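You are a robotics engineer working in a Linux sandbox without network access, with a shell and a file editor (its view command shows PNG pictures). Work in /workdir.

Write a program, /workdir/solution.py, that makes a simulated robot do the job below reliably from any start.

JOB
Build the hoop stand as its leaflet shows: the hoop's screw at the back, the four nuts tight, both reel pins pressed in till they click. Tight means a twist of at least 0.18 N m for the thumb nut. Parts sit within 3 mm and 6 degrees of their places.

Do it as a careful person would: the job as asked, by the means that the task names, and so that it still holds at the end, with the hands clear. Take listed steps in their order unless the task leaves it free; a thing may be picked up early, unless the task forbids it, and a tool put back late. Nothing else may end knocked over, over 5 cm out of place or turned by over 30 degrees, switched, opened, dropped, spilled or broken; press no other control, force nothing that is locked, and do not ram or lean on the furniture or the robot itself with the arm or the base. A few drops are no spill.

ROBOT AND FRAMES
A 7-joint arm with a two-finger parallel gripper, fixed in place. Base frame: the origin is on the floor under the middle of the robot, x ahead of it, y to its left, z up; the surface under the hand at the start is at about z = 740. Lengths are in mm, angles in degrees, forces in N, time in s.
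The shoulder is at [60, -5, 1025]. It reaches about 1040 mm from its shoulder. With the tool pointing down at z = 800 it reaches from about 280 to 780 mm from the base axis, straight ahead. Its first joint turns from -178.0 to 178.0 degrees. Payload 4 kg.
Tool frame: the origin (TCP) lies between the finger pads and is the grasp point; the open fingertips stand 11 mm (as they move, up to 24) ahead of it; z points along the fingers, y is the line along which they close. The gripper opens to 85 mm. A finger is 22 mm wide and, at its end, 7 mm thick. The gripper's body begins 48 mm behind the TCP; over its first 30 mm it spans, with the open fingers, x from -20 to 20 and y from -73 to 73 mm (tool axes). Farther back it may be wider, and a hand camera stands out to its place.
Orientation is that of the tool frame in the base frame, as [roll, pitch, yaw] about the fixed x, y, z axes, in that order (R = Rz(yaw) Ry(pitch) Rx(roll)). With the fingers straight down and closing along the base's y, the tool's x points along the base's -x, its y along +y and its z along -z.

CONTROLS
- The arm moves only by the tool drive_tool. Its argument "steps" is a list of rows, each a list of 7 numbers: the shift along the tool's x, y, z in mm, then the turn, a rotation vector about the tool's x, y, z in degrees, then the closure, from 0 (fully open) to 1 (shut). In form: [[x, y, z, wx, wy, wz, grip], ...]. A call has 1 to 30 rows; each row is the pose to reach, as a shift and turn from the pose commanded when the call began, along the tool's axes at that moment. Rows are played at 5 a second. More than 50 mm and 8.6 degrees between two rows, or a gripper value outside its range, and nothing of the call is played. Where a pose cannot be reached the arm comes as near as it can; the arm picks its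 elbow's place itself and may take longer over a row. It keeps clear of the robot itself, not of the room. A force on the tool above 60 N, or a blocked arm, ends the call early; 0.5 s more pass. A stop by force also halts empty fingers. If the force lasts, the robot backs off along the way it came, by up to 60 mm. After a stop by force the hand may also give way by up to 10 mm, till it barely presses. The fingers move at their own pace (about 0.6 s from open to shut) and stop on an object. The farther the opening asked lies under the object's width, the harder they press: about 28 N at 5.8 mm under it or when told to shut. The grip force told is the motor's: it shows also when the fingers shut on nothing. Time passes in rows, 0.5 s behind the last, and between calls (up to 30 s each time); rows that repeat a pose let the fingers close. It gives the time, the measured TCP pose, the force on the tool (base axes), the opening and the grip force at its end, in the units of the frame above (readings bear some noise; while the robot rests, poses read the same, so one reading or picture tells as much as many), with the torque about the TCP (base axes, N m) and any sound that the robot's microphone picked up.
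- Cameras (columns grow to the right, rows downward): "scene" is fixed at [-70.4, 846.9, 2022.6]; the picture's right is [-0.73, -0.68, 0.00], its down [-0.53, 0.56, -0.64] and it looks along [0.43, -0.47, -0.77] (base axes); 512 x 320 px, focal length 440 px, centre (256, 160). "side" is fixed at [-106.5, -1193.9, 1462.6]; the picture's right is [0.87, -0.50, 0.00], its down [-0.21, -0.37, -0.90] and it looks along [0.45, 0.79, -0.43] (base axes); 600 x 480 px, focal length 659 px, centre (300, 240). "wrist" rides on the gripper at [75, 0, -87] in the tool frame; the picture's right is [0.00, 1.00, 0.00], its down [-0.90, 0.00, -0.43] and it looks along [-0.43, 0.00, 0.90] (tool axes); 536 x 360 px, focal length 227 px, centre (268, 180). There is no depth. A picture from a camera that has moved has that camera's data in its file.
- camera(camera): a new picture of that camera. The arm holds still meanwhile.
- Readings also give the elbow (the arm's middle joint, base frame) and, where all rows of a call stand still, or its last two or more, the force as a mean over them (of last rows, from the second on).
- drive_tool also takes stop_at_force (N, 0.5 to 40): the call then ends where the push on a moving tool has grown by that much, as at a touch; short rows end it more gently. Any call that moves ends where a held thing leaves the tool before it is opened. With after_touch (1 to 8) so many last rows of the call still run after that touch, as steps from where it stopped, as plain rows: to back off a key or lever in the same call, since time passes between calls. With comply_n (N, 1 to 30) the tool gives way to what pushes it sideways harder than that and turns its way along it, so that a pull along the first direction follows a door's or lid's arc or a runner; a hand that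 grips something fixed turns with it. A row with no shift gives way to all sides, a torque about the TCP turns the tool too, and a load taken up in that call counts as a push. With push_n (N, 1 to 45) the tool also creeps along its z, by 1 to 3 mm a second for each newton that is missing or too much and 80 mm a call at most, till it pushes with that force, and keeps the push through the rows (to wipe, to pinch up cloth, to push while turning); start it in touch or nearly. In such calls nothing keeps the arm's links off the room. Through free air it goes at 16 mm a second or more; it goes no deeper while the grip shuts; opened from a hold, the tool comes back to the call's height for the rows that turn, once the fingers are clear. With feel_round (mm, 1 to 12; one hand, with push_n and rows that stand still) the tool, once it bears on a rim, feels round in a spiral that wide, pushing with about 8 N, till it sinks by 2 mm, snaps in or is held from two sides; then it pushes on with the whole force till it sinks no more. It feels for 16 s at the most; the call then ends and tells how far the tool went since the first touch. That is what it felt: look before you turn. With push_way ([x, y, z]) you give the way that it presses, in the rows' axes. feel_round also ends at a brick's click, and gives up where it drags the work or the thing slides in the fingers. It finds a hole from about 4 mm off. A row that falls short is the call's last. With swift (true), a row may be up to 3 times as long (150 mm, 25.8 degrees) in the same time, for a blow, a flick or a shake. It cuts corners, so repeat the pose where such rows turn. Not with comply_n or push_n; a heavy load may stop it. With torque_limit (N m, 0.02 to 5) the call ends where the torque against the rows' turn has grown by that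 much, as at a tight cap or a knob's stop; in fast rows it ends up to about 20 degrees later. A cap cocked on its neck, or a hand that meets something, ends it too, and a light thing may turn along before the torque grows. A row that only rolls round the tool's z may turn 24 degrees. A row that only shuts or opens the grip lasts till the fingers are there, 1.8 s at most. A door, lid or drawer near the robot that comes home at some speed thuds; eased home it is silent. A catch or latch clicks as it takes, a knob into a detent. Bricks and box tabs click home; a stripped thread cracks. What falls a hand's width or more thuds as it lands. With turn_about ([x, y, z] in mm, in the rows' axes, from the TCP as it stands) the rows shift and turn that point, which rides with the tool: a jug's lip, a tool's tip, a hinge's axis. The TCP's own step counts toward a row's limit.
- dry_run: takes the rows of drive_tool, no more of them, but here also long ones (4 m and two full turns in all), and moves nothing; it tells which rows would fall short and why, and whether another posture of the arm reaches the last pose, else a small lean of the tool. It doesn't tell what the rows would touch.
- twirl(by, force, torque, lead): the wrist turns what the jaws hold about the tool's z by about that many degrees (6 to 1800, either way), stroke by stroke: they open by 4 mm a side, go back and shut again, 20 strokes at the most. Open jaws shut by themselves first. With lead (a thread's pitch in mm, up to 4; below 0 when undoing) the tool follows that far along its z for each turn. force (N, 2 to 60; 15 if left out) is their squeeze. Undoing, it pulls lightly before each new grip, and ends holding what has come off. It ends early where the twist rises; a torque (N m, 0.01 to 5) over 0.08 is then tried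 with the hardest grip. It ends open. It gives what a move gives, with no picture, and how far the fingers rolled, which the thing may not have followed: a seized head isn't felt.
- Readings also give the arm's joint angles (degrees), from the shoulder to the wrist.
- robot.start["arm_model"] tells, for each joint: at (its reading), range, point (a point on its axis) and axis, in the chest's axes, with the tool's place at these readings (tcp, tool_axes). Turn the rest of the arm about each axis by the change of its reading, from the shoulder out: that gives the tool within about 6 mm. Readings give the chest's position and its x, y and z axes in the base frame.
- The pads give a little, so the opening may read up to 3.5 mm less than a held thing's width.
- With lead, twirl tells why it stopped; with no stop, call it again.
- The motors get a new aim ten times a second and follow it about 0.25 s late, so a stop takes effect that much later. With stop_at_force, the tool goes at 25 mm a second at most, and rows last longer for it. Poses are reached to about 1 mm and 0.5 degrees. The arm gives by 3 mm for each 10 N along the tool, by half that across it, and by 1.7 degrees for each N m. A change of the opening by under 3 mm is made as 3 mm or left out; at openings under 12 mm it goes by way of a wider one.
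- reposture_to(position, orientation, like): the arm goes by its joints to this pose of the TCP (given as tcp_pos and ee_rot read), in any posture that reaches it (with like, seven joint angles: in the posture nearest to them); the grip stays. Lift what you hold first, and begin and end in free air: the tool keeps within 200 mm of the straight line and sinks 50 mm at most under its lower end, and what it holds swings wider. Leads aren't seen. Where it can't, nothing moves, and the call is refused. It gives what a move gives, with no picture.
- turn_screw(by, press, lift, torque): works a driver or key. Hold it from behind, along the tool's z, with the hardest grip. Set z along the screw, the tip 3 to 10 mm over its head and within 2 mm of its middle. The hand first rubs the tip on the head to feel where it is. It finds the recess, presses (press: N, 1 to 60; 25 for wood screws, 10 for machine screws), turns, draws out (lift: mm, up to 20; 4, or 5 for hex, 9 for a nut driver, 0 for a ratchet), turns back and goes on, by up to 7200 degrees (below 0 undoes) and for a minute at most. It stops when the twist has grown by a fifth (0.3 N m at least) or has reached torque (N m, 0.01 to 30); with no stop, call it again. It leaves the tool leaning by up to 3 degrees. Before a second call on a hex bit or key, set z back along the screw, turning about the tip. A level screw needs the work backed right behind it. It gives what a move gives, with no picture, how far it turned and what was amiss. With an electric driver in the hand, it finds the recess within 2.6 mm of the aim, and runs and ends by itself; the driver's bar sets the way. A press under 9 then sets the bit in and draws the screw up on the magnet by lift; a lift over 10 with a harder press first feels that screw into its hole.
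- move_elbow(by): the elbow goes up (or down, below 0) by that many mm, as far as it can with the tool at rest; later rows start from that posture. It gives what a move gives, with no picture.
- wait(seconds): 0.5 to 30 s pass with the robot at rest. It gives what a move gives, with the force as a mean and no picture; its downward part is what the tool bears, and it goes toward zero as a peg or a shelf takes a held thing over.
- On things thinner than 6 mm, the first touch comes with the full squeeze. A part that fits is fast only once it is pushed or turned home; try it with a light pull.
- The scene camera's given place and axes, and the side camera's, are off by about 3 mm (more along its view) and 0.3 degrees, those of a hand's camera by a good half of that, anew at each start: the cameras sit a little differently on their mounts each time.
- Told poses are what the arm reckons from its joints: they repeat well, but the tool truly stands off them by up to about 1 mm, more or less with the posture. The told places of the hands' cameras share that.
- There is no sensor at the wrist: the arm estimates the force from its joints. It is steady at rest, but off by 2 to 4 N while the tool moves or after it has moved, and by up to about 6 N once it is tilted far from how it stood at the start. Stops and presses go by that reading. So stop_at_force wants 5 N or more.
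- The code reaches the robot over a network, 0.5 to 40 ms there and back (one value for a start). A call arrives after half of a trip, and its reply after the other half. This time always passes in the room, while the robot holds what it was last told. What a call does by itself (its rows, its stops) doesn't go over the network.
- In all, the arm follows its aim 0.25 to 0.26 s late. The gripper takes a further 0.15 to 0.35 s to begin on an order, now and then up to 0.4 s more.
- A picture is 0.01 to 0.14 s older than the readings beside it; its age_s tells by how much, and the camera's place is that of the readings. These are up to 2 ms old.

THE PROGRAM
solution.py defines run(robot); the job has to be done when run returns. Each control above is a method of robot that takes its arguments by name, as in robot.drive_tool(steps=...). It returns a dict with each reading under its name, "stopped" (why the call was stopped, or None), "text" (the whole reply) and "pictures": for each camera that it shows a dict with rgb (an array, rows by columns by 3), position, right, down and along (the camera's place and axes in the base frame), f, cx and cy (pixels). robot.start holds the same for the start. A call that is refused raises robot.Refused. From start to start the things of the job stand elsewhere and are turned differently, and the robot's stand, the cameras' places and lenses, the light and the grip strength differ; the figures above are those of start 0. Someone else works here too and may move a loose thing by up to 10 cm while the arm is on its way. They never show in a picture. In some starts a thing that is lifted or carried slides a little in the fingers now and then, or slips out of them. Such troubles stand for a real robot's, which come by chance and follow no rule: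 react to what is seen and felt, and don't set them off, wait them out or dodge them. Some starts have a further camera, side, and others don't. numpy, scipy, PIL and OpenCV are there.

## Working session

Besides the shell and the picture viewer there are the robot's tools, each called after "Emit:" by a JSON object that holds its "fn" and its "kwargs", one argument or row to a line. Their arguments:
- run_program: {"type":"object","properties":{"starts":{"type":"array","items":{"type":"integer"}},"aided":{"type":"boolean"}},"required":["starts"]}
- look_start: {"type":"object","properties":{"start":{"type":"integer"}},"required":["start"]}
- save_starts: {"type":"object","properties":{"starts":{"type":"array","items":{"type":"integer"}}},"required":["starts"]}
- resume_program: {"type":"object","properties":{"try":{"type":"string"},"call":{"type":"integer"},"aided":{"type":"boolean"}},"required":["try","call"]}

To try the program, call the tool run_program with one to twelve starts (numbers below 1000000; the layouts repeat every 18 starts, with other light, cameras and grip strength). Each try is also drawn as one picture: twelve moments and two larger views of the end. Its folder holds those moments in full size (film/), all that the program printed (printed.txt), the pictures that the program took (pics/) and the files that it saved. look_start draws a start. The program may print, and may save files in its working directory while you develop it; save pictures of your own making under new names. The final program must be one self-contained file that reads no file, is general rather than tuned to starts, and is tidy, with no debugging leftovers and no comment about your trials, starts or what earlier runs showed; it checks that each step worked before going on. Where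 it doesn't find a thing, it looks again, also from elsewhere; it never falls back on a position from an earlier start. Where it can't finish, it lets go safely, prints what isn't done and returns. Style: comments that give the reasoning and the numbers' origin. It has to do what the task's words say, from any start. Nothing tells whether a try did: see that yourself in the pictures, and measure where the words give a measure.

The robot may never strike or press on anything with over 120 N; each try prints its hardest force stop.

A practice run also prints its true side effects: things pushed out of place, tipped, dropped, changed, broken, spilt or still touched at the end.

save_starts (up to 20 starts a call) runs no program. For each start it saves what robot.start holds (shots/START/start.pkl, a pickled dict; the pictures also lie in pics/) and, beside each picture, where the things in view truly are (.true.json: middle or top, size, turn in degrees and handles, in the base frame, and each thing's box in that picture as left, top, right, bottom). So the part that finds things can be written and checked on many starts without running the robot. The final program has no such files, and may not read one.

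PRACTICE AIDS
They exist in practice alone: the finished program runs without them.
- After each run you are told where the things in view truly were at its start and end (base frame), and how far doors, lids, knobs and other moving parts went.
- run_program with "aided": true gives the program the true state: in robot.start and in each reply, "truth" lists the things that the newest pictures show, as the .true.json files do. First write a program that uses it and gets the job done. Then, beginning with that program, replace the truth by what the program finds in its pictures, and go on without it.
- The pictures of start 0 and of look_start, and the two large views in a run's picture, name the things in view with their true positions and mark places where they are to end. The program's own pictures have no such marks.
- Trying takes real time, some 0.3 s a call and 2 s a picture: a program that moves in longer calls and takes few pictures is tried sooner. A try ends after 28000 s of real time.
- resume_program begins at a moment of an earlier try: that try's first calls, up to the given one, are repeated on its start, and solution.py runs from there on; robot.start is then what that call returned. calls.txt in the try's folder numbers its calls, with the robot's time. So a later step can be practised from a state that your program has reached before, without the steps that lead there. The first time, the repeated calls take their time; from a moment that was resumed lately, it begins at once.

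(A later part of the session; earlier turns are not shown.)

```bash
cd /workdir; cat src/c_view.py
```

```text
# ---------------------------------------------------------------- pictures

# Colours as (log R/G, log B/G) less those of the green mat, which takes out the light's cast
# and the exposure: middle and spread of each, measured on the parts.
COLOURS = {
    "mat": ((0.0, 0.0), (0.06, 0.06)),
    "cream": ((0.2, 0.02), (0.05, 0.07)),
    "wood": ((0.41, -0.25), (0.11, 0.11)),
    "teal": ((-0.5, 0.09), (0.2, 0.08)),
    "green": ((-0.24, -0.28), (0.12, 0.11)),
    "purple": ((0.66, 0.58), (0.25, 0.22)),
    "red": ((0.85, 0.01), (0.22, 0.09)),
    "brass": ((0.39, -0.85), (0.16, 0.2)),
}

# The left finger's outline in the hand camera's picture at four openings, from the knuckle over
# the tip (eighth point) and down the pad's near edge; then the palm's.
FINGER_OUTLINES = {
    0: [32, 360, 186, 255, 202, 252, 232, 255, 238, 243, 247, 208, 257, 199, 267, 199, 267, 240, 265, 285, 260, 360],
    25: [20, 360, 150, 255, 166, 252, 195, 255, 206, 243, 222, 208, 233, 199, 244, 199, 234, 240, 233, 285, 233, 360],
    51: [5, 360, 112, 263, 128, 259, 158, 261, 175, 247, 196, 212, 208, 202, 220, 202, 200, 246, 200, 295, 207, 360],
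    85: [-60, 360, 40, 286, 60, 283, 92, 283, 120, 267, 156, 223, 169, 212, 183, 212, 147, 266, 150, 308, 168, 360],
}
PALM_OUTLINE = [(165, 360), (205, 326), (268, 326), (268, 360)]


def hand_mask(shape, opening, holding):
    """1 where the hand camera sees past the hand, with 4 px to spare for the camera's seat."""
    finger = np.array([np.interp(opening, list(FINGER_OUTLINES), column)
                       for column in zip(*FINGER_OUTLINES.values())]).reshape(-1, 2)
    pad = np.vstack([finger[7:], finger[:6:-1] + [(20, 0), (20, 40), (18, 44), (9, 34)]])
    mask = np.ones(shape, np.uint8)
    for outline in [finger, PALM_OUTLINE] + ([] if holding else [pad]):
        cv2.fillPoly(mask, [np.int32(outline)], 0)
    return cv2.erode(mask & mask[:, ::-1], np.ones((9, 9), np.uint8)).astype(np.float32)


def mat_tone(views):
    """Tone of the mat: the commonest pale green in these pictures."""
    tones = np.vstack([view.tone[view.clear > 0][::5] for view in views])
    green = -tones[:, 0] - tones[:, 1]
    tones = tones[(green > 0.14) & (green < 0.5) & (tones[:, 2] > 4.2)]
    if len(tones) < 500:
        raise Impasse("the green mat is not in sight")
    counts, reds, blues = np.histogram2d(tones[:, 0], tones[:, 1], 100, [[-0.6, 0.4]] * 2)
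    red, blue = np.unravel_index(cv2.GaussianBlur(counts, (0, 0), 1.5).argmax(), counts.shape)
    return np.median(tones[np.abs(tones[:, :2] - [reds[red], blues[blue]]).max(1) < 0.06], 0)


class View:
    """A picture with its camera's place and a map of each colour; `opening` is for the hand camera."""

    def __init__(self, picture, opening=None, holding=False):
        axes = np.array([picture[key] for key in ("right", "down", "along")], float).T
        self.camera = self.told = Pose(picture["position"], Rotation.from_matrix(axes).as_matrix())
        self.f = picture["f"]
        self.centre = np.array([picture["cx"], picture["cy"]]) - 0.5
        self.rgb = picture["rgb"].astype(np.float32)
        self.shape = self.rgb.shape[:2]
        self.clear = np.ones(self.shape, np.float32) if opening is None else hand_mask(self.shape, opening, holding)
        # log R/G, log B/G and log brightness; the 6 keeps black from blowing up.
        level = np.log(cv2.GaussianBlur(self.rgb, (0, 0), 0.7) + 6)
        self.tone = np.dstack([level[..., 0] - level[..., 1], level[..., 2] - level[..., 1], level.mean(2)])
        self.maps = {}

    def sort_colours(self, mat):
        tone = self.tone - mat
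        misfit = np.array([(((tone[..., :2] - np.float32(middle)) / np.float32(spread)) ** 2).sum(2)
                           for middle, spread in COLOURS.values()])
        best = np.where(misfit.min(0) < 9, misfit.argmin(0), -1)
        self.maps = {name: (best == i).astype(np.float32) for i, name in enumerate(COLOURS)}
        self.maps["cream"] *= tone[..., 2] > -0.6
        self.maps["other"] = 1 - self.maps["mat"]

    def colour(self, name):
        """1 where this colour is the likeliest, 0 elsewhere. Names may be joined by '+'."""
        if name not in self.maps:
            self.maps[name] = np.max([self.maps[key] for key in name.split("+")], 0)
        return self.maps[name]

    def paler(self, region):
        """1 where the picture is over 15 % brighter than most of the region's pixels round about."""
        level = self.tone[..., 2]
        filled = np.where(region > 0, level, np.median(level[region > 0]))
        return np.float32(level > cv2.medianBlur(np.uint8(40 * filled + 0.5), 81) / 40 + 0.14)

    def project(self, points, camera=None):
        camera = camera or self.camera
        local = (np.asarray(points, float) - camera.p) @ camera.R
        return np.clip(self.centre + self.f * local[..., :2] / np.maximum(local[..., 2:], 1.0), -9999, 9999)

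    def plane(self, corner, step, z):
        """Homography from the cells of a level grid at height z to pixels."""
        lens = np.array([[self.f, 0, self.centre[0]], [0, self.f, self.centre[1]], [0, 0, 1]])
        return lens @ self.camera.R.T @ np.column_stack([[step, 0, 0], [0, step, 0], np.r_[corner, z] - self.camera.p])

    def silhouette(self, kind, pose, colour=None):
        """1 on the pixels that the thing covers, or its solids of one colour do."""
        mask = np.zeros(self.shape, np.uint8)
        for solid in kind.solids:
            if colour in (None, solid.colour):
                outlines = [cv2.convexHull(np.float32(self.project(pose(solid.ends(solid.corners))).reshape(-1, 2)))]
                if solid.bore:
                    mouths = np.float32(self.project(pose(solid.ends(solid.inner))))
                    through = cv2.intersectConvexConvex(*map(cv2.convexHull, mouths))[1]
                    if through is not None and np.abs(through).max() < 1e4:
                        outlines.append(through)
                cv2.fillPoly(mask, [np.int32(outline * 16) for outline in outlines], 1, shift=4)
        return mask

    def sight(self, kind, pose):
        """The share of the thing's outline that is in the picture and not behind the hand."""
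        return float(sample(self.clear, self.project(pose(kind.points))[None]).mean())


def sample(image, pixels, method=cv2.INTER_LINEAR):
    """Values of an image at a two-dimensional array of pixels; 0 outside it."""
    pixels = pixels.astype(np.float32)
    return cv2.remap(image, pixels[..., 0], pixels[..., 1], method)


# ---------------------------------------------------------------- fitting outlines

def find_edges(view, camera, kind, pose, window, lenient):
    """Looks for each point of a thing's outline and holes within `window` px of where it should be.

    Returns the points that are in sight, their normals in the picture, the pixels at which the
    edge was found, and whether it was. An outline has the solid's colour on its inner side only
    (if lenient, a strong edge may have it on both); a hole is darker than the face round it.
    """
    eye = pose.inverse()(camera.p)
    groups = [(colour, np.vstack([solid.outline(eye) for solid in kind.solids if solid.colour == colour]))
              for colour in kind.colours]
    groups += [(None, np.stack([hole.rim + hole.high * UP, -hole.outward, np.cross(UP, hole.outward)], 1))
               for hole in kind.holes if (eye[2] - hole.high) * (1 if hole.high else -1) > 0.4 * apart(eye, hole.at)]
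    # Profiles across the edge run in quarter pixels; `gap` samples (1.75 px) is clear of the blur.
    gap = 7
    offsets = np.arange(-int(4 * window) - gap, int(4 * window) + gap + 1) / 4
    results = []
    for colour, rows in groups:
        points, outward, along = rows.swapaxes(0, 1)
        pixels = view.project(pose(points), camera)
        tangent = view.project(pose(points + 0.1 * along), camera) - pixels
        normal = tangent[:, ::-1] * [1, -1] / (np.linalg.norm(tangent, axis=1)[:, None] + 1e-9)
        normal *= np.sign(((view.project(pose(points + 0.1 * outward), camera) - pixels) * normal).sum(1))[:, None]
        grid = pixels[:, None] + offsets[None, :, None] * normal[:, None]
        seen = sample(view.clear, grid).min(1) > 0.99
        profile = cv2.GaussianBlur(sample(view.rgb, grid, cv2.INTER_CUBIC), (0, 1), 2.0, sigmaY=1e-3)
        slope = np.gradient(profile, axis=1)[:, gap:-gap] * 4
        if colour is None:
            strength, gate = np.maximum(-slope.sum(2) / np.sqrt(3), 0), 1.0
        else:
            change = profile[:, 2 * gap:] - profile[:, :-2 * gap]
            strength = np.maximum((slope * change).sum(2) / (np.linalg.norm(change, axis=2) + 1e-6), 0)
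            own = sample(view.colour(colour), grid)
            gate = own[:, :-2 * gap] * (1 - (0.6 if lenient else 1.0) * own[:, 2 * gap:])
            seen &= sample(view.silhouette(kind, pose, colour), (view.project(pose(points)) + 1.7 * normal)[None])[0] == 0
            if kind.dyed:  # its dyed and its wooden solids hide each other's rims
                rays = (eye - points) / np.linalg.norm(eye - points, axis=1)[:, None]
                seen &= kind.distance(points + rays * np.arange(2, 50, 3)[:, None, None]).min(0) > -0.4
        peak = np.zeros(strength.shape, bool)
        peak[:, 1:-1] = (strength[:, 1:-1] >= strength[:, :-2]) & (strength[:, 1:-1] > strength[:, 2:])
        merit = strength * gate * peak * np.exp(-0.5 * (offsets[gap:-gap] / window) ** 2)
        best, index = np.clip(merit.argmax(1), 1, merit.shape[1] - 2), np.arange(len(points))
        left, middle, right = (strength[index, best + k] for k in (-1, 0, 1))
        offset = offsets[gap + best] + np.clip((right - left) / (4 * middle - 2 * left - 2 * right + 1e-6), -1, 1) / 4
        found = merit[index, best] > 2.0
        results.append((points[seen], normal[seen], (pixels + offset[:, None] * normal)[seen], found[seen]))
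    return [np.concatenate(column) for column in zip(*results)]


def turn_to_screw(views, pose):
    """The hoop's pose, turned to where the brass of its screw shows; as it was if that is hidden or agrees.

    This is good to 2 degrees. Edges are finer, but may take one of the screw's two lugs for the other.
    """
    within = 180 if len(views) > 1 else 30  # in a single picture, a nut in the background could pass for it
    turns = np.arange(-within, within + 0.1, 0.5)
    points = pose([Pose.flat(0, 0, 0, turn)(HOOP_SCREW) for turn in turns])
    brass = np.sum([sample(view.colour("brass") * view.clear, view.project(points)).mean(1) for view in views], 0)
    brass = cv2.GaussianBlur(brass[None], (0, 0), 3)[0]
    turn = turns[brass.argmax()]
    return pose @ Pose.flat(0, 0, 0, turn) if brass.max() > 0.3 and abs(turn) > 2.5 else pose


def turn_over_if_inverted(view, pose):
    """The pose of a nut that stands on one of its ends, by a close picture from above.

    Along a spoke its flat top varies by under 10 % in brightness, the cone round its neck by 30 %.
    """
    upright = Pose(pose(NUT.middle) - NUT.middle)
    spokes = [radius * heading(np.arange(0, 360, 10)) + NUT.height * UP for radius in (5.5, 7, 8.5, 10)]
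    brightness = sample(view.tone, view.project(upright(spokes)))[..., 2]
    return upright @ NUT.inverted if np.median(np.ptp(brightness, axis=0)) > 0.18 else upright


class Fit:
    """A thing's pose, the share and the count of its edge points in sight that agree with it."""

    def __init__(self, pose, share=0.0, count=0, mount=None):
        self.pose, self.share, self.count, self.mount = pose, share, count, mount


def fit_edges(views, kind, pose, leeway, windows=(4, 2.5, 1.5, 1.5), frame=None, lenient=False, calibrate=False):
    """Moves a thing until its edges lie on those in the pictures.

    leeway: how far the pose may be off along and about the axes of `frame`, by default level axes
    at the thing's middle. With calibrate, the camera's seat on the hand is fitted as well; its
    leeway is what the task gives for it.
    """
    if not views:
        return Fit(pose)
    if kind is HOOP:
        pose = turn_to_screw(views, pose)
    frame = frame or Pose(pose(kind.middle))
    inside = frame.inverse() @ pose
    leeway = np.r_[leeway, np.array([1.8, 1.8, 3.0, 0.2, 0.2, 0.2]) * calibrate]
    free = np.flatnonzero(leeway)
    state = np.zeros(12)

    def placed(state):
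        return (frame.stepped(state[:6]) @ inside,
                [view.told.stepped(state[6:]) if calibrate else view.camera for view in views])

    def misses(state):
        now, cameras = placed(state)
        return np.concatenate([((view.project(now(points), camera) - pixels) * normal).sum(1)
                               for view, camera, (points, normal, pixels, _) in zip(views, cameras, marks)])

    for window in windows:
        now, cameras = placed(state)
        marks = [find_edges(view, camera, kind, now, window, lenient) for view, camera in zip(views, cameras)]
        found = np.concatenate([mark[3] for mark in marks])
        if found.sum() < 8:
            return Fit(pose)
        for softness in (window, window / 2, window / 4):
            miss = misses(state)
            slopes = np.array([(misses(state + 0.01 * np.eye(12)[i]) - miss) / 0.01 for i in free]).T
            # Neighbouring points share their errors, so each counts as if it were 0.7 px off.
            weight = found / (1 + (miss / softness) ** 2) ** 2 / 0.7 ** 2
            normal = slopes.T @ (weight[:, None] * slopes) + np.diag(leeway[free] ** -2.0)
            state[free] -= np.linalg.solve(normal, slopes.T @ (weight * miss) + state[free] / leeway[free] ** 2)
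    good = found & (np.abs(misses(state)) < 0.8)
    return Fit(placed(state)[0], float(good.mean()), int(good.sum()), state[6:])
```

```bash
cd /workdir; cat src/d_world.py
```

```text
# ---------------------------------------------------------------- the things on the table

STEP = 2.5  # cell of the plans of the table; about a pixel of a survey picture
HALF_TURN = Pose.flat(0, 0, 0, 180)
PLAIN, CLEAR = 0.4, 0.55  # merits of a find: true ones come to 0.55 to 0.95, chance likenesses seldom to 0.5


class Thing:
    """One thing on the table. A lost one keeps its last pose, so that the hand still avoids it.

    place: its pose in the base's frame once it is built in. failures: tool poses in which a grip on it failed.
    faint: a search has found it where a single look had missed it, so such a miss proves nothing.
    """

    def __init__(self, kind, pose):
        self.kind, self.pose, self.lost, self.place, self.failures = kind, pose, False, None, []
        self.faint = False

    @property
    def middle(self):
        return self.pose(self.kind.middle)


class Chart:
    """Pictures laid over each other on level planes: they agree only where a surface really is."""

    def __init__(self, views, corner, size):
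        self.views, self.corner, self.size = views, np.array(corner, float), size
        x, y = np.meshgrid(corner[0] + STEP * np.arange(size[0]), corner[1] + STEP * np.arange(size[1]))
        self.weights = []
        for eye in (view.camera.p for view in views):  # near pictures count more, those under 22 degrees not at all
            away, high = np.hypot(x - eye[0], y - eye[1]), eye[2] - TABLE
            self.weights.append(np.float32((300 / np.hypot(away, high)) ** 2 * (away < 2.5 * high)))
        self.unexplained = [view.clear.copy() for view in views]

    def explain(self, thing):
        """Sets aside the pixels that a known thing accounts for."""
        for view, unexplained in zip(self.views, self.unexplained):
            if thing.kind is LEAFLET:
                covered = view.silhouette(LEAFLET, thing.pose)
            else:
                covered = np.max([view.silhouette(thing.kind, thing.pose, colour) * view.colour(colour)
                                  for colour in thing.kind.colours], 0)
            explained = cv2.dilate(covered, np.ones((5, 5), np.uint8))
            if thing.kind is BASE and covered.any():  # a wooden part that fell on it is paler than the board
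                explained *= 1 - view.paler(covered)
            unexplained *= 1 - explained

    def layer(self, colour, z):
        """For each cell at height z, the share of the pictures that show this colour there.

        A picture in which a known thing is in the way counts a quarter.
        """
        total = 0
        for view, weight, unexplained in zip(self.views, self.weights, self.unexplained):
            votes = np.dstack([view.colour(colour) * unexplained, 0.75 * unexplained + 0.25 * view.clear])
            total = total + weight[..., None] * cv2.warpPerspective(
                votes, view.plane(self.corner, STEP, z), self.size, flags=cv2.INTER_LINEAR | cv2.WARP_INVERSE_MAP)
        return total[..., 0] / (total[..., 1] + 0.01)

    def candidates(self, kind, rest, allowed):
        """The best few poses like `rest`, shifted and turned on the table, with their scores.

        A pose scores by the thing's colour within its cross-sections and by the lack of it round them.
        """
        lying = rest.lying
        levels = [rest(kind.middle)[2]] if lying or kind.height < 30 else [rest.p[2] + 4, rest.p[2] + kind.height - 4]
        if kind in (PIN, HOOP) and not lying:
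            levels = [rest.p[2] + (17 if kind is PIN else 2)]  # the collar, the cloth
        layers = [self.layer(kind.colour, z) for z in levels]
        if kind.mark:  # from above, a reel's floss shows only near its foot
            marks = np.maximum(*(self.layer(kind.mark, rest(kind.middle)[2] - share * kind.height) for share in (0, 0.3)))
        reach = int((kind.size + 12) / STEP)
        cells = np.stack(np.meshgrid(*[STEP * np.arange(-reach, reach + 1)] * 2, [0.0]), -1)[:, :, 0]
        period = (180 if kind.reversible else 360) if lying else kind.period
        yaws = np.arange(0, max(period, 1), 5 if kind.size > 60 else 10)
        if kind is LEAFLET:  # it faces the robot
            yaws = yaws[heading(yaws + 90)[:, :2] @ (self.corner + STEP * np.array(self.size) / 2) > 0]
        best, turns = np.zeros(allowed.shape, np.float32), np.zeros(allowed.shape)
        for yaw in yaws:
            into = (Pose.flat(0, 0, 0, yaw) @ rest).inverse()
            score = 0
            for z, layer in zip(levels, layers):
                depth = kind.distance(into(cells + z * UP), kind.colours)
                inside, outside = depth < 0.5, (depth < 10) & (kind.distance(into(cells + z * UP)) > 2.5)
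                kernel = inside / inside.sum() - outside / outside.sum()
                score = score + cv2.filter2D(layer, -1, kernel, borderType=cv2.BORDER_CONSTANT) / len(levels)
            if kind.mark:
                inside = np.min([kind.distance(into(cells + z * UP), [kind.mark])
                                 for z in rest(kind.middle)[2] + np.array([0, 5])], 0) < 1
                marked = cv2.filter2D(marks, -1, inside / inside.sum(), borderType=cv2.BORDER_CONSTANT)
                score = score * np.minimum(marked / 0.1, 1) + 0.1 * marked
            turns[score > best] = yaw
            best = np.maximum(best, score)
        best *= allowed
        for _ in range(3):
            row, column = np.unravel_index(best.argmax(), best.shape)
            if best[row, column] > 0.2:
                yield best[row, column], Pose.flat(*(self.corner + STEP * np.array([column, row])), 0, turns[row, column]) @ rest
            cv2.circle(best, (int(column), int(row)), int(0.6 * kind.size / STEP), 0, -1)

    def guesses(self, kind):
        """Like candidates, but at any height and lean, for a thing that has fallen onto others.

        Random poses through the cells that show its colour are scored; the best are varied less and less.
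        """
        def seen(volume, points, places, turns):
            points = (points - kind.middle) @ turns.swapaxes(1, 2) + places[:, None]
            return map_coordinates(volume, ((points - origin) / cell).T[::-1], order=1).mean(0)

        def score(places, turns):
            fit = seen(whole, core, places, turns) - 0.7 * seen(whole, halo, places, turns)
            if kind.dyed:
                fit *= np.minimum(seen(marks, kind.inside([kind.mark]), places, turns) / 0.1, 1)
            return fit * (turns[:, 2, 2] > (0.3 if kind.wall else -2))

        colour, core, halo = kind.sign
        dice, origin, cell = np.random.default_rng(0), np.r_[self.corner, TABLE], STEP * np.array([1, 1, 2])
        whole, marks = (name and np.array([self.layer(name, TABLE + cell[2] * k) for k in range(32)]) for name in (colour, kind.mark))
        cells = origin + cell * np.argwhere(whole > 0.7)[:, ::-1]
        if not len(cells):
            return
        turns = Rotation.random(12000, dice).as_matrix()
        places = dice.choice(cells, len(turns)) - np.einsum("nij,nj->ni", turns, dice.choice(core, len(turns)) - kind.middle)
        best = np.argsort(-score(places, turns))[:40]
        for spread in np.geomspace(12, 1, 14):
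            places, turns = np.repeat(places[best], 30, 0), np.repeat(turns[best], 30, 0)
            steps = dice.normal(0, spread, (len(places), 6)) * (np.arange(len(places)) % 30 > 0)[:, None]
            places, turns = places + 0.6 * steps[:, :3], Rotation.from_rotvec(steps[:, 3:] / kind.size).as_matrix() @ turns
            scores = score(places, turns)
            best = scores.reshape(-1, 30).argmax(1) + np.arange(0, len(scores), 30)
        best = [k for k in sorted(best, key=lambda k: -scores[k])[:6] if scores[k] > 0.2]
        yield from ((scores[k], Pose(places[k], turns[k]) @ Pose(-kind.middle)) for k in best)
        if not kind.wall:  # colour tells little about the lean of a stubby part, and it is apt to stand on an end
            for k, flip in itertools.product(best[::5], (0, 180)[:1 + (kind is NUT)]):
                yield scores[k], Pose(places[k], rot([flip, 0, 0])) @ Pose(-kind.middle)


class World:
    """The table and what stands on it, kept up to date from the hand camera's pictures.

    mirages: poses at which the jaws were shut on a thing and found nothing.
    """

    def __init__(self, views):
        self.things, self.mirages, self.mount, self.mat = [], [], np.zeros(6), mat_tone(views)
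        for view in views:
            self.adopt(view)
        # The table is the hull of the largest patch of mat within the arm's reach.
        chart = Chart(views, (-700, -1200), (800, 960))
        mat = cv2.morphologyEx(np.uint8(chart.layer("mat", TABLE) > 0.4), cv2.MORPH_OPEN, np.ones((5, 5), np.uint8))
        patches = cv2.findContours(mat, cv2.RETR_EXTERNAL, cv2.CHAIN_APPROX_SIMPLE)[0]
        if not patches:
            raise Impasse("the table is not in sight")
        hull = cv2.convexHull(max(patches, key=cv2.contourArea))
        left, top, *size = cv2.boundingRect(hull)
        self.corner, self.size = chart.corner + STEP * np.array([left - 2, top - 2]), (size[0] + 4, size[1] + 4)
        self.table = cv2.fillPoly(np.zeros(self.size[::-1], np.uint8), [hull - [left - 2, top - 2]], 1)

    @property
    def centre(self):
        return self.corner + STEP * np.mean(np.nonzero(self.table), 1)[::-1]

    def adopt(self, view):
        view.camera = view.told.stepped(self.mount)
        view.sort_colours(self.mat)
        return view

    def all(self, kind):
        return [thing for thing in self.things if thing.kind is kind]

    @property
    def base(self):
        return self.all(BASE)[0]

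    def missing(self):
        return [kind for kind in KINDS if sum(not thing.lost for thing in self.all(kind)) < kind.count]

    def move(self, thing, pose):
        """Gives a thing its new pose; the parts that are built in go along with the base."""
        thing.pose, thing.lost = pose, False
        for part in self.things:
            if thing.kind is BASE and part.place is not None:
                part.pose = pose @ part.place

    def distances(self, points, skip=None):
        """For each solid that comes near, its distance from each of the points."""
        low, high = points.min(0) - 30, points.max(0) + 30
        for thing in self.things:
            if thing is not skip and np.linalg.norm(np.clip(thing.middle, low, high) - thing.middle) < thing.kind.size:
                local = thing.pose.inverse()(points)
                yield from (solid.distance(local) for solid in thing.kind.solids)

    def rests(self, kind, fallen):
        """The ways in which a loose thing may rest, each with the cells in which it may. A fallen one may lie on the stand."""
        def top_of(thing):
            plan = (thing.pose(thing.kind.solids[0].corners)[:, :2] - self.corner) / STEP
            return cv2.fillPoly(np.zeros_like(self.table), [np.int32(plan)], 1)

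        grounds = [(TABLE, self.table)]
        if fallen:
            grounds.append((TABLE + BASE.height, top_of(self.base)))
            grounds += [(hoop.pose.p[2] + 2, top_of(hoop)) for hoop in self.all(HOOP) if hoop.place and kind.lying]
            sockets = np.zeros_like(self.table)
            for seat in seats():  # it may have dropped right into a place for its kind
                if seat.kind is kind:
                    cv2.circle(sockets, np.int32((self.base.pose(seat.pose.p)[:2] - self.corner) / STEP + 0.5).tolist(), 2, 1, -1)
                    height = seat.pose.p[2]
            yield Pose((TABLE + height) * UP), sockets
        if kind is PIN:
            yield from ((Pose((TABLE + 10) * UP), top_of(block)) for block in self.all(BLOCK))
        for z, cells in grounds:
            if kind is not PIN:
                yield Pose(z * UP), cells
            if kind.lying:
                yield kind.lying.shifted(z * UP), cells
            if kind is NUT:
                yield kind.inverted.shifted(z * UP), cells

    def under_rings(self, chart):
        """Candidates for the base by the rings that are built in, as these hide half of its board."""
        for ring in self.things:
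            if ring.place and ring.kind.wall:
                for score, pose in chart.candidates(ring.kind, Pose(ring.pose.p[2] * UP), self.table):
                    for turn in range(0, 360, ring.kind.period):
                        yield score, pose @ Pose.flat(0, 0, 0, turn) @ ring.place.inverse()

    @staticmethod
    def measure(views, kind, pose, free):
        """Fits a resting thing in the four pictures that show it best; if free, its height and lean too."""
        views = sorted((view for view in views if view.sight(kind, pose) > 0.3),
                       key=lambda view: np.linalg.norm(view.camera.p - pose.p) / view.sight(kind, pose))[:4]
        leeway = [5, 5, 5 * free, 6 * free, 6 * free, 6 * bool(free or kind.period or pose.lying)]
        return fit_edges(views, kind, pose, leeway, (8, 4, 2, 1.5), lenient=free or kind.raised(pose))

    def search(self, views, kinds=KINDS, fallen=None, bar=PLAIN):
        """Looks in these pictures for every missing thing of these kinds; for those of the `fallen` kind in any pose."""
        chart = Chart(views, self.corner, self.size)
        inland = cv2.erode(self.table, np.ones((11, 11), np.uint8))  # a strip of pale floor would pass for a pin
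        for view, unexplained in zip(views, chart.unexplained):
            unexplained *= cv2.warpPerspective(inland, view.plane(self.corner, STEP, TABLE), view.shape[::-1])
        for thing in self.things:
            if not thing.lost and not (thing.place and self.base.lost):
                chart.explain(thing)
        for kind in kinds:
            while kind in self.missing():
                found = [self.judge(views, kind, score, pose) for rest, cells in self.rests(kind, kind is fallen)
                         for score, pose in chart.candidates(kind, rest, cells)]
                if kind is BASE:
                    found += [self.judge(views, kind, score, pose) for score, pose in self.under_rings(chart)]
                elif kind is fallen:
                    found += [self.judge(views, kind, score, pose, free=True) for score, pose in chart.guesses(kind)]
                merit, pose = max(found, key=lambda pair: pair[0], default=(0, None))
                note('found', kind.name, [round(float(m), 2) for m, _ in found], pose); MERITS.append((kind.name, [round(float(m), 2) for m, p in found if p is pose or apart(p.p, pose.p) < 15]))  #DEV
                if merit < bar:
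                    break
                if len(self.all(kind)) < kind.count:
                    self.things.append(Thing(kind, pose))
                    thing = self.things[-1]
                else:
                    thing = min((old for old in self.all(kind) if old.lost), key=lambda old: apart(old.pose.p, pose.p))
                    thing.faint = len(views) > 1 and apart(thing.middle, pose(kind.middle)) < 4
                self.move(thing, pose)
                chart.explain(thing)

    def judge(self, views, kind, score, pose, free=False):
        """Merit and exact pose of a candidate."""
        if kind is LEAFLET:
            return score, pose
        if kind is BASE and self.all(BASE) and self.base.pose.gap(pose)[1] > 90:
            pose = pose @ HALF_TURN
        fit = self.measure(views, kind, pose, free)
        if free:  # a fit from far off gets only part of the way
            fit = self.measure(views, kind, fit.pose, free)
        middle, core = fit.pose(kind.middle), fit.pose(kind.core)
        if any(other.kind.contains(other.pose.inverse()(core)).mean() > 0.2 for other in self.things if not other.lost):
            return 0.0, pose
        # Only pins are laid out on their sides; other small things are taken as fallen on clear evidence alone.
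        doubt = 1.0 if kind.wall else 0.8 if free else 0.9 if pose.lean > 45 and kind is not PIN else 1.0
        doubt *= 1.25 if kind.dyed else 1.0  # nothing else has its colour
        doubt *= 0.75 ** sum(apart(middle, mirage(kind.middle)) < 12 and abs(fit.pose.R[:, 2] @ mirage.R[:, 2]) > 0.98
                             for mirage in self.mirages)
        return np.sqrt(score * fit.share) * doubt, fit.pose

    def refit(self, view, thing):
        """Measures a thing again in one close picture; False if its edges aren't there."""
        kind, pose = thing.kind, thing.pose
        turn, lenient = 6.0 if kind.period or pose.lying else 0.0, thing.place is None and kind.raised(pose)
        fit = fit_edges([view], kind, pose, [1.5, 1.5, 0, 0, 0, turn / 4], (3, 2, 1.5), lenient=lenient)
        wide = fit_edges([view], kind, pose, [5, 5, 0, 0, 0, turn], (10, 5, 2.5, 1.5), lenient=lenient)
        if wide.count > 1.15 * fit.count:  # a wider search must do clearly better
            fit = wide
        note('  refit', kind.name, fit.share, fit.count, fit.pose.p - pose.p, wrap(fit.pose.yaw - pose.yaw))  #DEV
        good = fit.count >= 12 and fit.share > (0.3 if kind is BASE else 0.45)
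        if good:
            self.move(thing, fit.pose)
        return good

    def notice_losses(self, view, sure=()):
        """Marks as lost the loose things that have left bare mat behind."""
        for thing in self.things:
            kind = thing.kind
            if not (thing.lost or thing in sure or kind is LEAFLET) and thing.place is None and view.sight(kind, thing.pose) > 0.6:
                covered = np.max([view.silhouette(kind, thing.pose, colour) for colour in kind.colours], 0)
                covered = cv2.erode(covered, np.ones((3, 3), np.uint8)) * view.clear
                bare = (covered * view.colour("mat")).sum() / max(covered.sum(), 1)
                thing.lost = covered.sum() > 100 and bare > (0.08 if kind is BASE else 0.5)
                if thing.lost: note('lost', kind.name, thing.pose, bare)  #DEV

    def review(self, view, target, held):
        """Brings the near things up to date from one picture. The target is lost unless its edges are found."""
        def near(thing):
            if thing.kind is BASE:
                return apart(thing.middle, view.camera.p) < 250
            return (thing.place is None and thing.kind is not LEAFLET and view.sight(thing.kind, thing.pose) > 0.5
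                    and np.linalg.norm(thing.middle - view.camera.p) < 250 + thing.kind.size)

        sure = [thing for thing in self.things if thing is held
                or not thing.lost and (thing is target or near(thing)) and self.refit(view, thing)]
        self.notice_losses(view, sure)
        if target and target not in sure:
            target.lost = target.lost or not target.faint
        elif target and target.kind is NUT and target.place is None and abs(wrap(target.pose.lean, 180)) < 10:
            target.pose = turn_over_if_inverted(view, target.pose)
        kinds = [kind for kind in self.missing() if kind is not LEAFLET]
        if kinds:
            self.search([view], kinds, bar=CLEAR)

    def calibrate(self, views):
        """Finds the camera's seat on the hand from pictures of the base with the hand turned several ways.

        These close pictures also tell, by the holes, which way round the base stands.
        """
        fit = max((fit_edges(views, BASE, pose, [3, 3, 0.5, 0, 0, 1], (6, 3, 2, 1.5), calibrate=True)
                   for pose in (self.base.pose, self.base.pose @ HALF_TURN)), key=lambda way: way.count)
        note('calibrate', fit.pose, fit.share, fit.mount)  #DEV
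        if fit.share > 0.4:
            self.mount = fit.mount
            self.move(self.base, Pose([*fit.pose.p[:2], TABLE], fit.pose.R))
        return fit.share > 0.4
```

```bash
cd /workdir; cat src/e_arm.py src/f_plan.py
```

```text
# ---------------------------------------------------------------- the arm

CAMERA = np.array([75.0, 0.0, -87.0])  # the hand camera's place in the tool frame
WRIST = 310.0                          # from the TCP back to the wrist's pitch joint


def tool(place, yaw, tilt=0.0):
    """The tool pointing down with its camera side toward yaw, the fingers leaning that way by tilt."""
    side = heading(yaw)
    return Pose(place, np.column_stack([side, np.cross(-UP, side), -UP]) @ rot([0, tilt, 0]))


def viewpoint(eye, yaw, tilt):
    """The tool's pose that brings the hand camera to `eye`."""
    return tool(eye, yaw, tilt) @ Pose(-CAMERA)


class Chain:
    """The arm's joints, for telling what it can reach with its elbow straight up."""

    def __init__(self, start):
        model, chest = start["arm_model"], np.array(start["chest position"])
        self.at, self.range = np.array(model["at"]), np.array(model["range"])
        self.points = np.array(model["point"]) + chest
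        self.axes = np.array([axis / np.linalg.norm(axis) for axis in model["axis"]])
        self.tool = Pose(model["tcp"] + chest, Rotation.from_matrix(np.array(model["tool_axes"]).T).as_matrix())
        self.foot = self.points[0] * [1, 1, 0]

    def polar(self, pose, near=0.0):
        """Azimuth, radius, height, lean (two numbers) and roll; the roll is about the last joint's angle."""
        azimuth = bearing(pose.p - self.foot)
        R = rot(-azimuth * UP) @ pose.R
        axis = np.cross(-UP, R[:, 2])
        lean = axis / (np.linalg.norm(axis) + 1e-9) * (180 - pose.lean)
        roll = near + wrap(bearing((rot(-lean) @ R)[:, 0]) - near)
        return np.array([azimuth, apart(pose.p, self.foot), pose.p[2], lean[0], lean[1], roll])

    def pose(self, polar):
        azimuth, radius, height, lean_x, lean_y, roll = polar
        return (Pose(self.foot + heading(azimuth) * radius + height * UP, rot(azimuth * UP) @ rot([lean_x, lean_y, 0]))
                @ tool(np.zeros(3), roll))

    def between(self, corners):
        """Poses along a line through polar corners, at most 20 mm and 4 degrees apart."""
        poses = [self.pose(corners[0])]
        for start, end in zip(corners, corners[1:]):
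            turn, out, up, lean_x, lean_y, roll = np.abs(end - start)
            length = np.linalg.norm([np.radians(turn) * max(start[1], end[1]), out, up])
            count = int(np.ceil(max(length / 20, (turn + roll + np.hypot(lean_x, lean_y)) / 4)))
            poses += [self.pose(start + (end - start) * k / count) for k in range(1, count + 1)]
        return poses

    def forward(self, angles):
        link, points, axes = Pose(np.zeros(3)), [], []
        for point, axis, turn in zip(self.points, self.axes, angles - self.at):
            points.append(link(point))
            axes.append(link.R @ axis)
            R = rot(axis * turn)
            link = link @ Pose(point - R @ point, R)
        return link @ self.tool, np.array(points), np.array(axes)

    def solve(self, pose):
        """Joint angles for this pose with the third joint near 0 and the elbow not quite straight, or None."""
        wrist = pose([0, 0, -WRIST])
        if not 215 < apart(wrist, self.foot) < 735:
            return None
        azimuth = bearing(wrist - self.foot)
        angles = np.array([azimuth, 40, 0, 80, 0, 60, wrap(bearing(pose.R[:, 1]) + 90 - azimuth)])
        low, high = self.range[:, 0] + 3, self.range[:, 1] - 3
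        low[3] = 14
        for _ in range(40):
            now, points, axes = self.forward(angles)
            error = np.r_[(pose.p - now.p) / 300, np.radians(rotvec(pose.R @ now.R.T))]
            slopes = np.vstack([np.cross(axes, now.p - points).T / 300, axes.T, 0.03 * np.eye(7)[2]])
            wanted = np.r_[error, -0.03 * np.radians(angles[2])]
            step = np.degrees(np.linalg.solve(slopes.T @ slopes + 1e-4 * np.eye(7), slopes.T @ wanted))
            moved = np.clip(angles + step * min(1, 20 / (np.abs(step).max() + 1e-9)), low, high) - angles
            angles += moved
            if np.abs(moved).max() < 0.05:
                break
        return angles if np.linalg.norm(error) < 0.004 else None

    def reaches(self, pose, rise=0.0):
        """Whether the arm reaches this pose and those up to `rise` above it, with room to spare in the last joint."""
        solutions = (self.solve(pose.shifted(z * UP)) for z in sorted({0.0, rise / 2, rise}))
        return all(angles is not None and abs(angles[6]) < 160 for angles in solutions)


class Arm:
    """The robot's controls in terms of base-frame poses. `span` is the width of what the jaws hold."""

    def __init__(self, robot):
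        self.robot, self.chain = robot, Chain(robot.start)
        self.closure, self.span, self.sounds = 0.0, None, ""
        self.read(robot.start)

    def read(self, reply):
        self.pose = Pose(reply["tcp_pos"], Rotation.from_euler("xyz", reply["ee_rot"], degrees=True).as_matrix())
        self.joints, self.width = np.array(reply["joint angles"]), reply["grip_width"]
        self.stopped = reply.get("stopped") or ""
        self.twist = -reply["moment"][2]  #DEV
        self.sounds += str(reply.get("heard") or "")

    def call(self, control, **arguments):
        try:
            reply = getattr(self.robot, control)(**arguments)
        except self.robot.Refused as refusal:
            raise Trouble(f"{control} was refused: {refusal}")
        self.read(reply)
        trace(control, arguments, reply)  #DEV
        if self.span and self.width < self.span - 3:
            self.span = None
            raise Trouble("the part slipped out of the fingers")
        return reply

    def view(self):
        """A picture of the hand camera; the pause is longer than a picture's age."""
        self.call("wait", seconds=0.5)
        picture = self.robot.camera(camera="wrist")["pictures"]["wrist"]
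        PICTURES[0] += 1; CALLS[0] += 1  #DEV
        return View(picture, self.width, holding=bool(self.span))

    def drive(self, poses, **options):
        """Plays these poses as rows, 20 to a call so that no call turns by half a turn. False if stopped."""
        for first in range(0, len(poses), 20):
            rows = [[*self.pose.step_to(pose).tolist(), self.closure] for pose in poses[first:first + 20]]
            self.call("drive_tool", steps=rows, **options)
            if self.stopped:
                return False
        return True

    def line(self, goal, stride=40.0, **options):
        whole = self.pose.step_to(goal)
        count = int(np.ceil(max(np.linalg.norm(whole[:3]) / stride, np.linalg.norm(whole[3:]) / 7.5, 1)))
        return self.drive([self.pose.stepped(whole * k / count) for k in range(1, count + 1)], **options)

    def reposture(self, goal):
        """Goes to the goal by the joints, so that the elbow ends straight up."""
        self.call("reposture_to", position=goal.p.tolist(), like=self.chain.solve(goal).tolist(),
                  orientation=Rotation.from_matrix(goal.R).as_euler("xyz", degrees=True).tolist())

    def roll(self, by, stride=16.0, lead=0.0):
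        """Turns the tool about its z, clockwise as seen along it, and ahead by `lead` for each turn."""
        turns = np.linspace(0, by, int(abs(by) / stride + 0.99) + 1)[1:].tolist()
        if turns:
            self.call("drive_tool", steps=[[0, 0, lead * turn / 360, 0, 0, turn, self.closure] for turn in turns])

    def roll_to(self, angle):
        """Rolls until the last joint stands at about this angle."""
        self.roll(self.chain.polar(self.pose, self.joints[6])[5] - angle)

    def lift(self, by):
        return self.line(self.pose.shifted(by * UP))

    def settle(self, goal, tolerance=0.3):
        """Nudges the tool to the goal. The joints stick and then overshoot, so small errors are taken by 0.6."""
        for _ in range(8):
            distance, angle = self.pose.gap(goal)
            if apart(self.pose.p, goal.p) < tolerance and distance < tolerance + 0.7 and angle < 0.7:
                break
            self.line(self.pose.stepped(self.pose.step_to(goal) * (0.6 if distance < 1.5 and angle < 1.5 else 1.0)))

    def sink(self, goal, force, stride=4.0):
        """Goes down to the goal until the push has grown by `force`. Returns how far above the goal it ended."""
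        self.line(goal, stride, stop_at_force=force)
        return self.pose.p[2] - goal.p[2]

    def press(self, goal, force, stride=4.0):
        """Like sink, but aims deeper by what the arm gives (0.3 mm a newton), so that the force is reached."""
        depth = 2 + 0.35 * force
        return self.sink(goal.shifted(-depth * UP), force, stride) - depth

    def jaws(self, opening):
        if opening:
            self.span = None
        self.closure = float(np.clip(1 - opening / 85, 0, 1))
        self.call("drive_tool", steps=[[0.0] * 6 + [self.closure]])


# ---------------------------------------------------------------- planning

TIGHT_SPOT = 1.5  # the crowding of a hand that has 2.5 mm to spare


def tip_ahead(opening):
    """How far the fingertips stand ahead of the TCP: they swing on 57 mm links, 11 when open, 25 when shut."""
    return np.sqrt(57.15 ** 2 - (opening / 2 - 5) ** 2) - 32.1


def box_points(spacing, *sides):
    axes = [np.linspace(low, high, int(np.ceil((high - low) / spacing)) + 1) for low, high in sides]
    grid = np.stack(np.meshgrid(*axes), -1).reshape(-1, 3)
    return grid[((grid == grid.min(0)) | (grid == grid.max(0))).any(1)]


@functools.lru_cache(None)
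def hand_points(opening):
    """Points on the hand in the tool frame: fingertip, finger, knuckle; palm, body and camera (6 mm oversize)."""
    tip, pad = tip_ahead(opening), opening / 2
    finger = np.vstack([box_points(5.5, (-11, 11), (pad, pad + 7), (tip - 8, tip)),
                        box_points(7, (-11, 11), (pad, pad + 14), (tip - 45, tip - 8)),
                        box_points(10, (-20, 20), (max(pad, 10), pad + 32), (-48, tip - 45))])
    return np.vstack([finger, finger * [1, -1, 1],
                      box_points(10, (-20, 20), (-55, 55), (-78, -48)),
                      box_points(16, (-61, 51), (-51, 51), (-300, -72)),
                      box_points(14, (39, 106), (-51, 51), (-126, -74))])


def crowding(world, pose, opening, skip=None):
    """The cost of bringing the hand straight down to this pose: 0 in free air, infinite if it would touch.

    Heights are known better than places, so what lies just under the fingertips costs little.
    """
    points = pose(hand_points(round(opening)))
    if points[:, 2].min() < TABLE + 1:
        return np.inf
    cost = 0.0
    for distance in world.distances(np.vstack([points + z * UP for z in (0, 5, 35)]), skip):
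        if distance.min() < 1.2:
            return np.inf
        cost += 4 * np.exp(-distance[len(points):].min() / 2.5)
    return cost


def cheapest(options, price):
    """The (cost, result) of the best option. Options are (least cost, item); price(item) gives (more cost, result)."""
    best = (np.inf, None)
    for least, item in sorted(options, key=lambda option: option[0]):
        if least > best[0] - 0.3:
            break
        more, result = price(item)
        if least + more < best[0]:
            best = (least + more, result)
    return best


class Seat:
    """A part's place in the base's frame, `depth` under the height at which it may first touch.

    Within `slack` of its place the part is past every edge on which it could catch.
    """

    def __init__(self, kind, at, z, depth, slack, force=6.0):
        self.kind, self.pose, self.depth, self.slack, self.force = kind, Pose([*at, z]), depth, slack, force
        self.part, self.done, self.turned = None, False, 0.0


class Grip:
    """The pads' middles (10 behind the tips) `aside` of a part's `spot`, with no finger corner under `floor`."""

    def __init__(self, part, spot, yaw, tilt, width, floor, aside):
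        point, lean = part(spot) + aside * heading(yaw), np.radians(abs(tilt))
        rise = max(floor - (point[2] - 10 * np.cos(lean) - 11 * np.sin(lean)), 0)
        self.pose = tool(point + rise * UP, yaw, tilt) @ Pose([0, 0, 10 - tip_ahead(width)])
        self.part, self.width, self.tilt, self.opening, self.crowding = part, width, tilt, None, None
        self.hold = self.pose.inverse() @ part
        self.skew = abs(wrap(np.degrees(np.arcsin(self.hold.R[1, 2] * 0.999)), 90))  # between the pads and the part's faces

    @property
    def slant(self):
        """The tool's lean when the part stands upright."""
        return 180 - self.hold.lean

    @property
    def stage(self):
        """Whether the hand can set the part on its foot (0), only on its side (1), or only on its head (2).

        Over the table it can lean by 55, or by 42 with its camera underneath.
        """
        return int(self.slant > (55 if self.hold.R[0, 2] > 0 else 42)) + int(self.slant > 132)


# Grips on a lying pin as (place along it, width, turn from its foot, tilt). With the fingers leaning
# toward the foot it can go straight into its hole; the others serve to lay it down elsewhere.
PIN_GRIPS = ([(place, 6, 0, tilt) for place in (38, 45) for tilt in (55, 50, 62)]
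             + [(place, width, turn, 0) for place, width in ((36, 6), (48, 6), (60, 6), (15, 18), (8, 18))
                for turn in (0, 180)]
             + [(35, 70, turn, 0) for turn in (90, -90)] + [(15, 18, turn, 25) for turn in (0, 180)])
TILTS = (0, 10, -10, 20, -20, 25, 32, 40, 50, 60)


def grips(kind, pose, fine=False):
    """The ways to grip a part that stands or lies like this; if fine, many more, also off the pads' middles."""
    width, height, floor = kind.grip
    asides = (0, 6, -6) if fine and not kind.wall else (0,)
    if kind.wall or not pose.lying:
        spots = [(0 * UP, yaw) for yaw in range(0, 360, 5 if fine else 15)]
        if kind.wall:
            spots = [(kind.wall[0] * way, bearing(pose.R @ way) + side) for way in heading(kind.wall[1]) for side in (90, -90)]
        if kind is BLOCK:
            spots = [(x * heading(0), pose.yaw + side) for x in (0, 18, -18, 34, -34) for side in (0, 180)]
        return [Grip(pose, spot + height * UP, yaw, tilt, width, pose([spot, spot + kind.height * UP])[:, 2].min() + floor, aside)
                for spot, yaw in spots for tilt in TILTS for aside in asides]
    ways = [pose] + [pose @ kind.inverted] * kind.reversible
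    choices = PIN_GRIPS if kind is PIN else (
        [(max(height, 15), width, 0, tilt) for tilt in (50, 60)]
        + [(share * kind.height, width, turn, tilt) for share in (0.5, 0.2, 0.8) for turn in (0, 180) for tilt in (0, 20, 35)]
        + [(kind.height / 2, kind.height, turn, tilt) for turn in (90, -90) for tilt in (0, 20, 35)])
    if fine:
        choices = [(*spot, tilt) for spot in sorted({choice[:3] for choice in choices}) for tilt in TILTS + (-32,)]
    # The fingertips go nearly as low as the part does, or as a last resort just past its axis.
    return [Grip(way, place * UP, bearing(-way.R[:, 2]) + turn, tilt, span, floor, aside)
            for way in ways for place, span, turn, tilt in choices
            for floor, aside in [(kind.ground(pose) + 1.5, aside) for aside in asides] + [(way(place * UP)[2] - 3, 0)] * fine]


class Planner:
    """Chooses grips, turns, resting places and routes that the arm reaches and that leave room round the hand."""

    def __init__(self, arm, world):
        self.arm, self.chain, self.world = arm, arm.chain, world

    def strain(self, pose):
        """A small cost that keeps the last joint near its middle."""
        return 0.003 * abs(self.chain.polar(pose)[5])

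    def price(self, pose, opening, rise, skip=None):
        return crowding(self.world, pose, opening, skip) if self.chain.reaches(pose, rise) else np.inf

    def seating(self, thing, grip, seat):
        """Cost and pose, in the base's frame, of the best turn in which to bring the part to its seat."""
        def price(place):
            pose = self.world.base.pose @ place @ grip.hold.inverse()
            return self.price(pose, grip.width + 10, seat.depth + 75, thing), place

        places = [seat.pose @ Pose.flat(0, 0, 0, turn) for turn in range(0, 360, thing.kind.period or 15)]
        return cheapest([(self.strain(self.world.base.pose @ place @ grip.hold.inverse()), place) for place in places], price)

    def grip(self, thing, seat=None, steady=False):
        """The best grip for bringing a thing to its seat, or without a seat the best upright one; None if there is none.

        A grip costs 2.5 for each further grip that it calls for. With steady, the hand would rather not turn.
        """
        def detour(grip):
            if seat is None or grip.slant <= thing.kind.tilt:
                return 0.0
            return 2.5 if thing.kind is PIN else 2.5 * (1 + grip.stage)

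        def least_cost(grip):
            lean = max(abs(grip.tilt), grip.slant if thing.kind.wall else 0)
            cost = 0.012 * lean + 0.15 * max(grip.skew - 8, 0) + self.strain(grip.pose) + detour(grip)
            cost += 1.5 * sum(np.less(grip.pose.gap(failure), (6, 20)).all() for failure in thing.failures)
            return cost + (0.7 if steady and self.arm.pose.gap(grip.pose)[1] > 7 else 0.0)

        def price(grip):
            if crowding(self.world, grip.pose, grip.width + 8) == np.inf or not self.chain.reaches(grip.pose, 120):
                return np.inf, None
            grip.crowding, grip.opening = min((crowding(self.world, grip.pose, opening), opening)
                                              for opening in (min(grip.width + 20, 85), grip.width + 13, grip.width + 8))
            if grip.crowding < np.inf:  # nor may the jaws catch anything else as they shut
                grip.crowding = max(grip.crowding, crowding(self.world, grip.pose, grip.width, thing))
            if seat and grip.crowding < np.inf and not detour(grip):
                return grip.crowding + min(self.seating(thing, grip, seat)[0], 2.5), grip
            return grip.crowding, grip

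        def best(fine):
            choices = [grip for grip in grips(thing.kind, thing.pose, fine)
                       if (seat or grip.tilt == 0) and (thing.kind.lying or grip.stage == 0)]
            return cheapest([(least_cost(grip), grip) for grip in choices], price)[1]

        return best(False) or best(True)

    def hindrance(self, thing, seat):
        """A loose neighbour without which the thing could be gripped with ease, and a grip on that neighbour."""
        world = self.world
        loose = [other for other in world.things if other.kind.grip and other is not thing and other.place is None and not other.lost]
        for other in sorted(loose, key=lambda other: other.kind.distance(other.pose.inverse()(thing.middle)))[:3]:
            world.things.remove(other)
            grip = self.grip(thing, seat)
            world.things.append(other)
            if grip and grip.crowding < TIGHT_SPOT and self.grip(other):
                return other, self.grip(other)
        return None, None

    def lookout(self, grip):
        """The grip's pose drawn back along the fingers, which brings the part to the picture's middle."""
        poses = [grip.pose @ Pose([0, 0, -back]) for back in (65, 90, 120, 160)]
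        return next((pose for pose in poses if self.price(pose, grip.opening, 60) < 0.5), grip.pose.shifted(80 * UP))

    def resting_place(self, thing, grip):
        """A pose on free table for the held part, from which it can be gripped better."""
        world, kind = self.world, thing.kind
        if kind is BLOCK:  # it is no part of the stand, and has to stay within 50 of its place
            poses = [grip.part.shifted(30 * heading(way)) for way in range(0, 360, 20)]
            return max((pose for pose in poses if self.price(pose @ grip.hold.inverse(), grip.width + 12, 60, thing) < 1), default=None,
                       key=lambda pose: min((near.min() for near in world.distances(pose(kind.solids[0].rim + 5 * UP), thing)), default=99))
        stage = 1 if kind is PIN else grip.stage if kind.lying else 0
        if stage == 1:  # the side on which the hand is comes uppermost
            rest = kind.lying @ Pose.flat(0, 0, 0, -bearing(-grip.hold.R[2]))
        else:
            rest = kind.inverted if stage else Pose(0 * UP)
        inland = cv2.distanceTransform(world.table, cv2.DIST_L2, 3)[::8, ::8] * STEP
        rows, columns = np.nonzero(inland > min(kind.size, 60) + 40)
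        spots = np.c_[world.corner + 8 * STEP * np.c_[columns, rows], 0 * rows]
        room = np.min(list(world.distances(spots + (TABLE + 5) * UP, thing)), 0) - kind.size
        options = []
        for spot, free in zip(spots, room):
            azimuth, radius = bearing(spot - self.chain.foot), apart(spot, self.chain.foot)
            if free > 12 and 330 < radius < 680:
                cost = 2 * np.exp(-free / 20) + apart(spot, thing.pose.p) / 150 + abs(radius - 550) / 200
                options.append((cost, (spot, azimuth)))

        def price(option):
            spot, azimuth = option
            turns = range(-90, 91, 30) if stage == 1 else range(0, 360, 30)
            poses = [Pose.flat(*spot[:2], TABLE, azimuth + turn) @ rest for turn in turns]
            return cheapest([(self.strain(pose @ grip.hold.inverse()), pose) for pose in poses], price_turn)

        def price_turn(pose):
            # A leaning hand's fingertips may meet the table a few mm before the part does.
            cost = self.price((pose @ grip.hold.inverse()).shifted((12 if kind.wall else 5) * UP), grip.width + 12, 120, thing)
            if stage and cost < np.inf:
                follow = next(way for way in grips(kind, pose) if way.tilt == 50)
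                cost += self.price(follow.pose, follow.width + 13, 120, thing)
            return cost, pose

        return cheapest(sorted(options, key=lambda option: option[0])[:150], price)[1]

    def route(self, goal, held=None, hold=None):
        """The middle part of the way to the goal: round the arm's foot, as low as leaves 18 mm over everything.

        Where the leaflet is in the way, or the arm can't lift so far out, the hand is drawn in toward the robot.
        """
        def corners_over(polar, level, limit):
            z = max(polar[2], level)
            return [np.r_[polar[:2], z if polar[1] <= limit else min(z, polar[2] + 60), polar[3:]],
                    np.r_[polar[0], min(polar[1], limit), z, polar[3:]]]

        chain, angles = self.chain, self.chain.solve(goal)
        if angles is None:
            raise Trouble("a pose is out of reach")
        start, end = chain.polar(self.arm.pose, self.arm.joints[6]), chain.polar(goal, angles[6])
        points = hand_points(round(self.arm.width))[::2]
        if held:
            points = np.vstack([points, hold(held.kind.points)])
        ways = sorted(itertools.product(np.arange(min(start[2], end[2]), 1150, 20), (1000, 660, 580, 480, 380)),
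                      key=lambda way: way[0] - way[1] / 4)
        for margin, way in itertools.product((18, 6), ways):
            corners = corners_over(start, *way) + corners_over(end, *way)[::-1]
            poses = chain.between(corners)
            swept = np.vstack([pose(points) for pose in poses])
            if (swept[:, 2].min() > TABLE + margin
                    and all(distance.min() > margin for distance in self.world.distances(swept, held))
                    and all(chain.solve(chain.pose(np.r_[corner[:5], 0])) is not None
                            for corner in corners if not np.array_equal(corner, start))):
                return poses
        raise Trouble("there is no free way to a pose")
```

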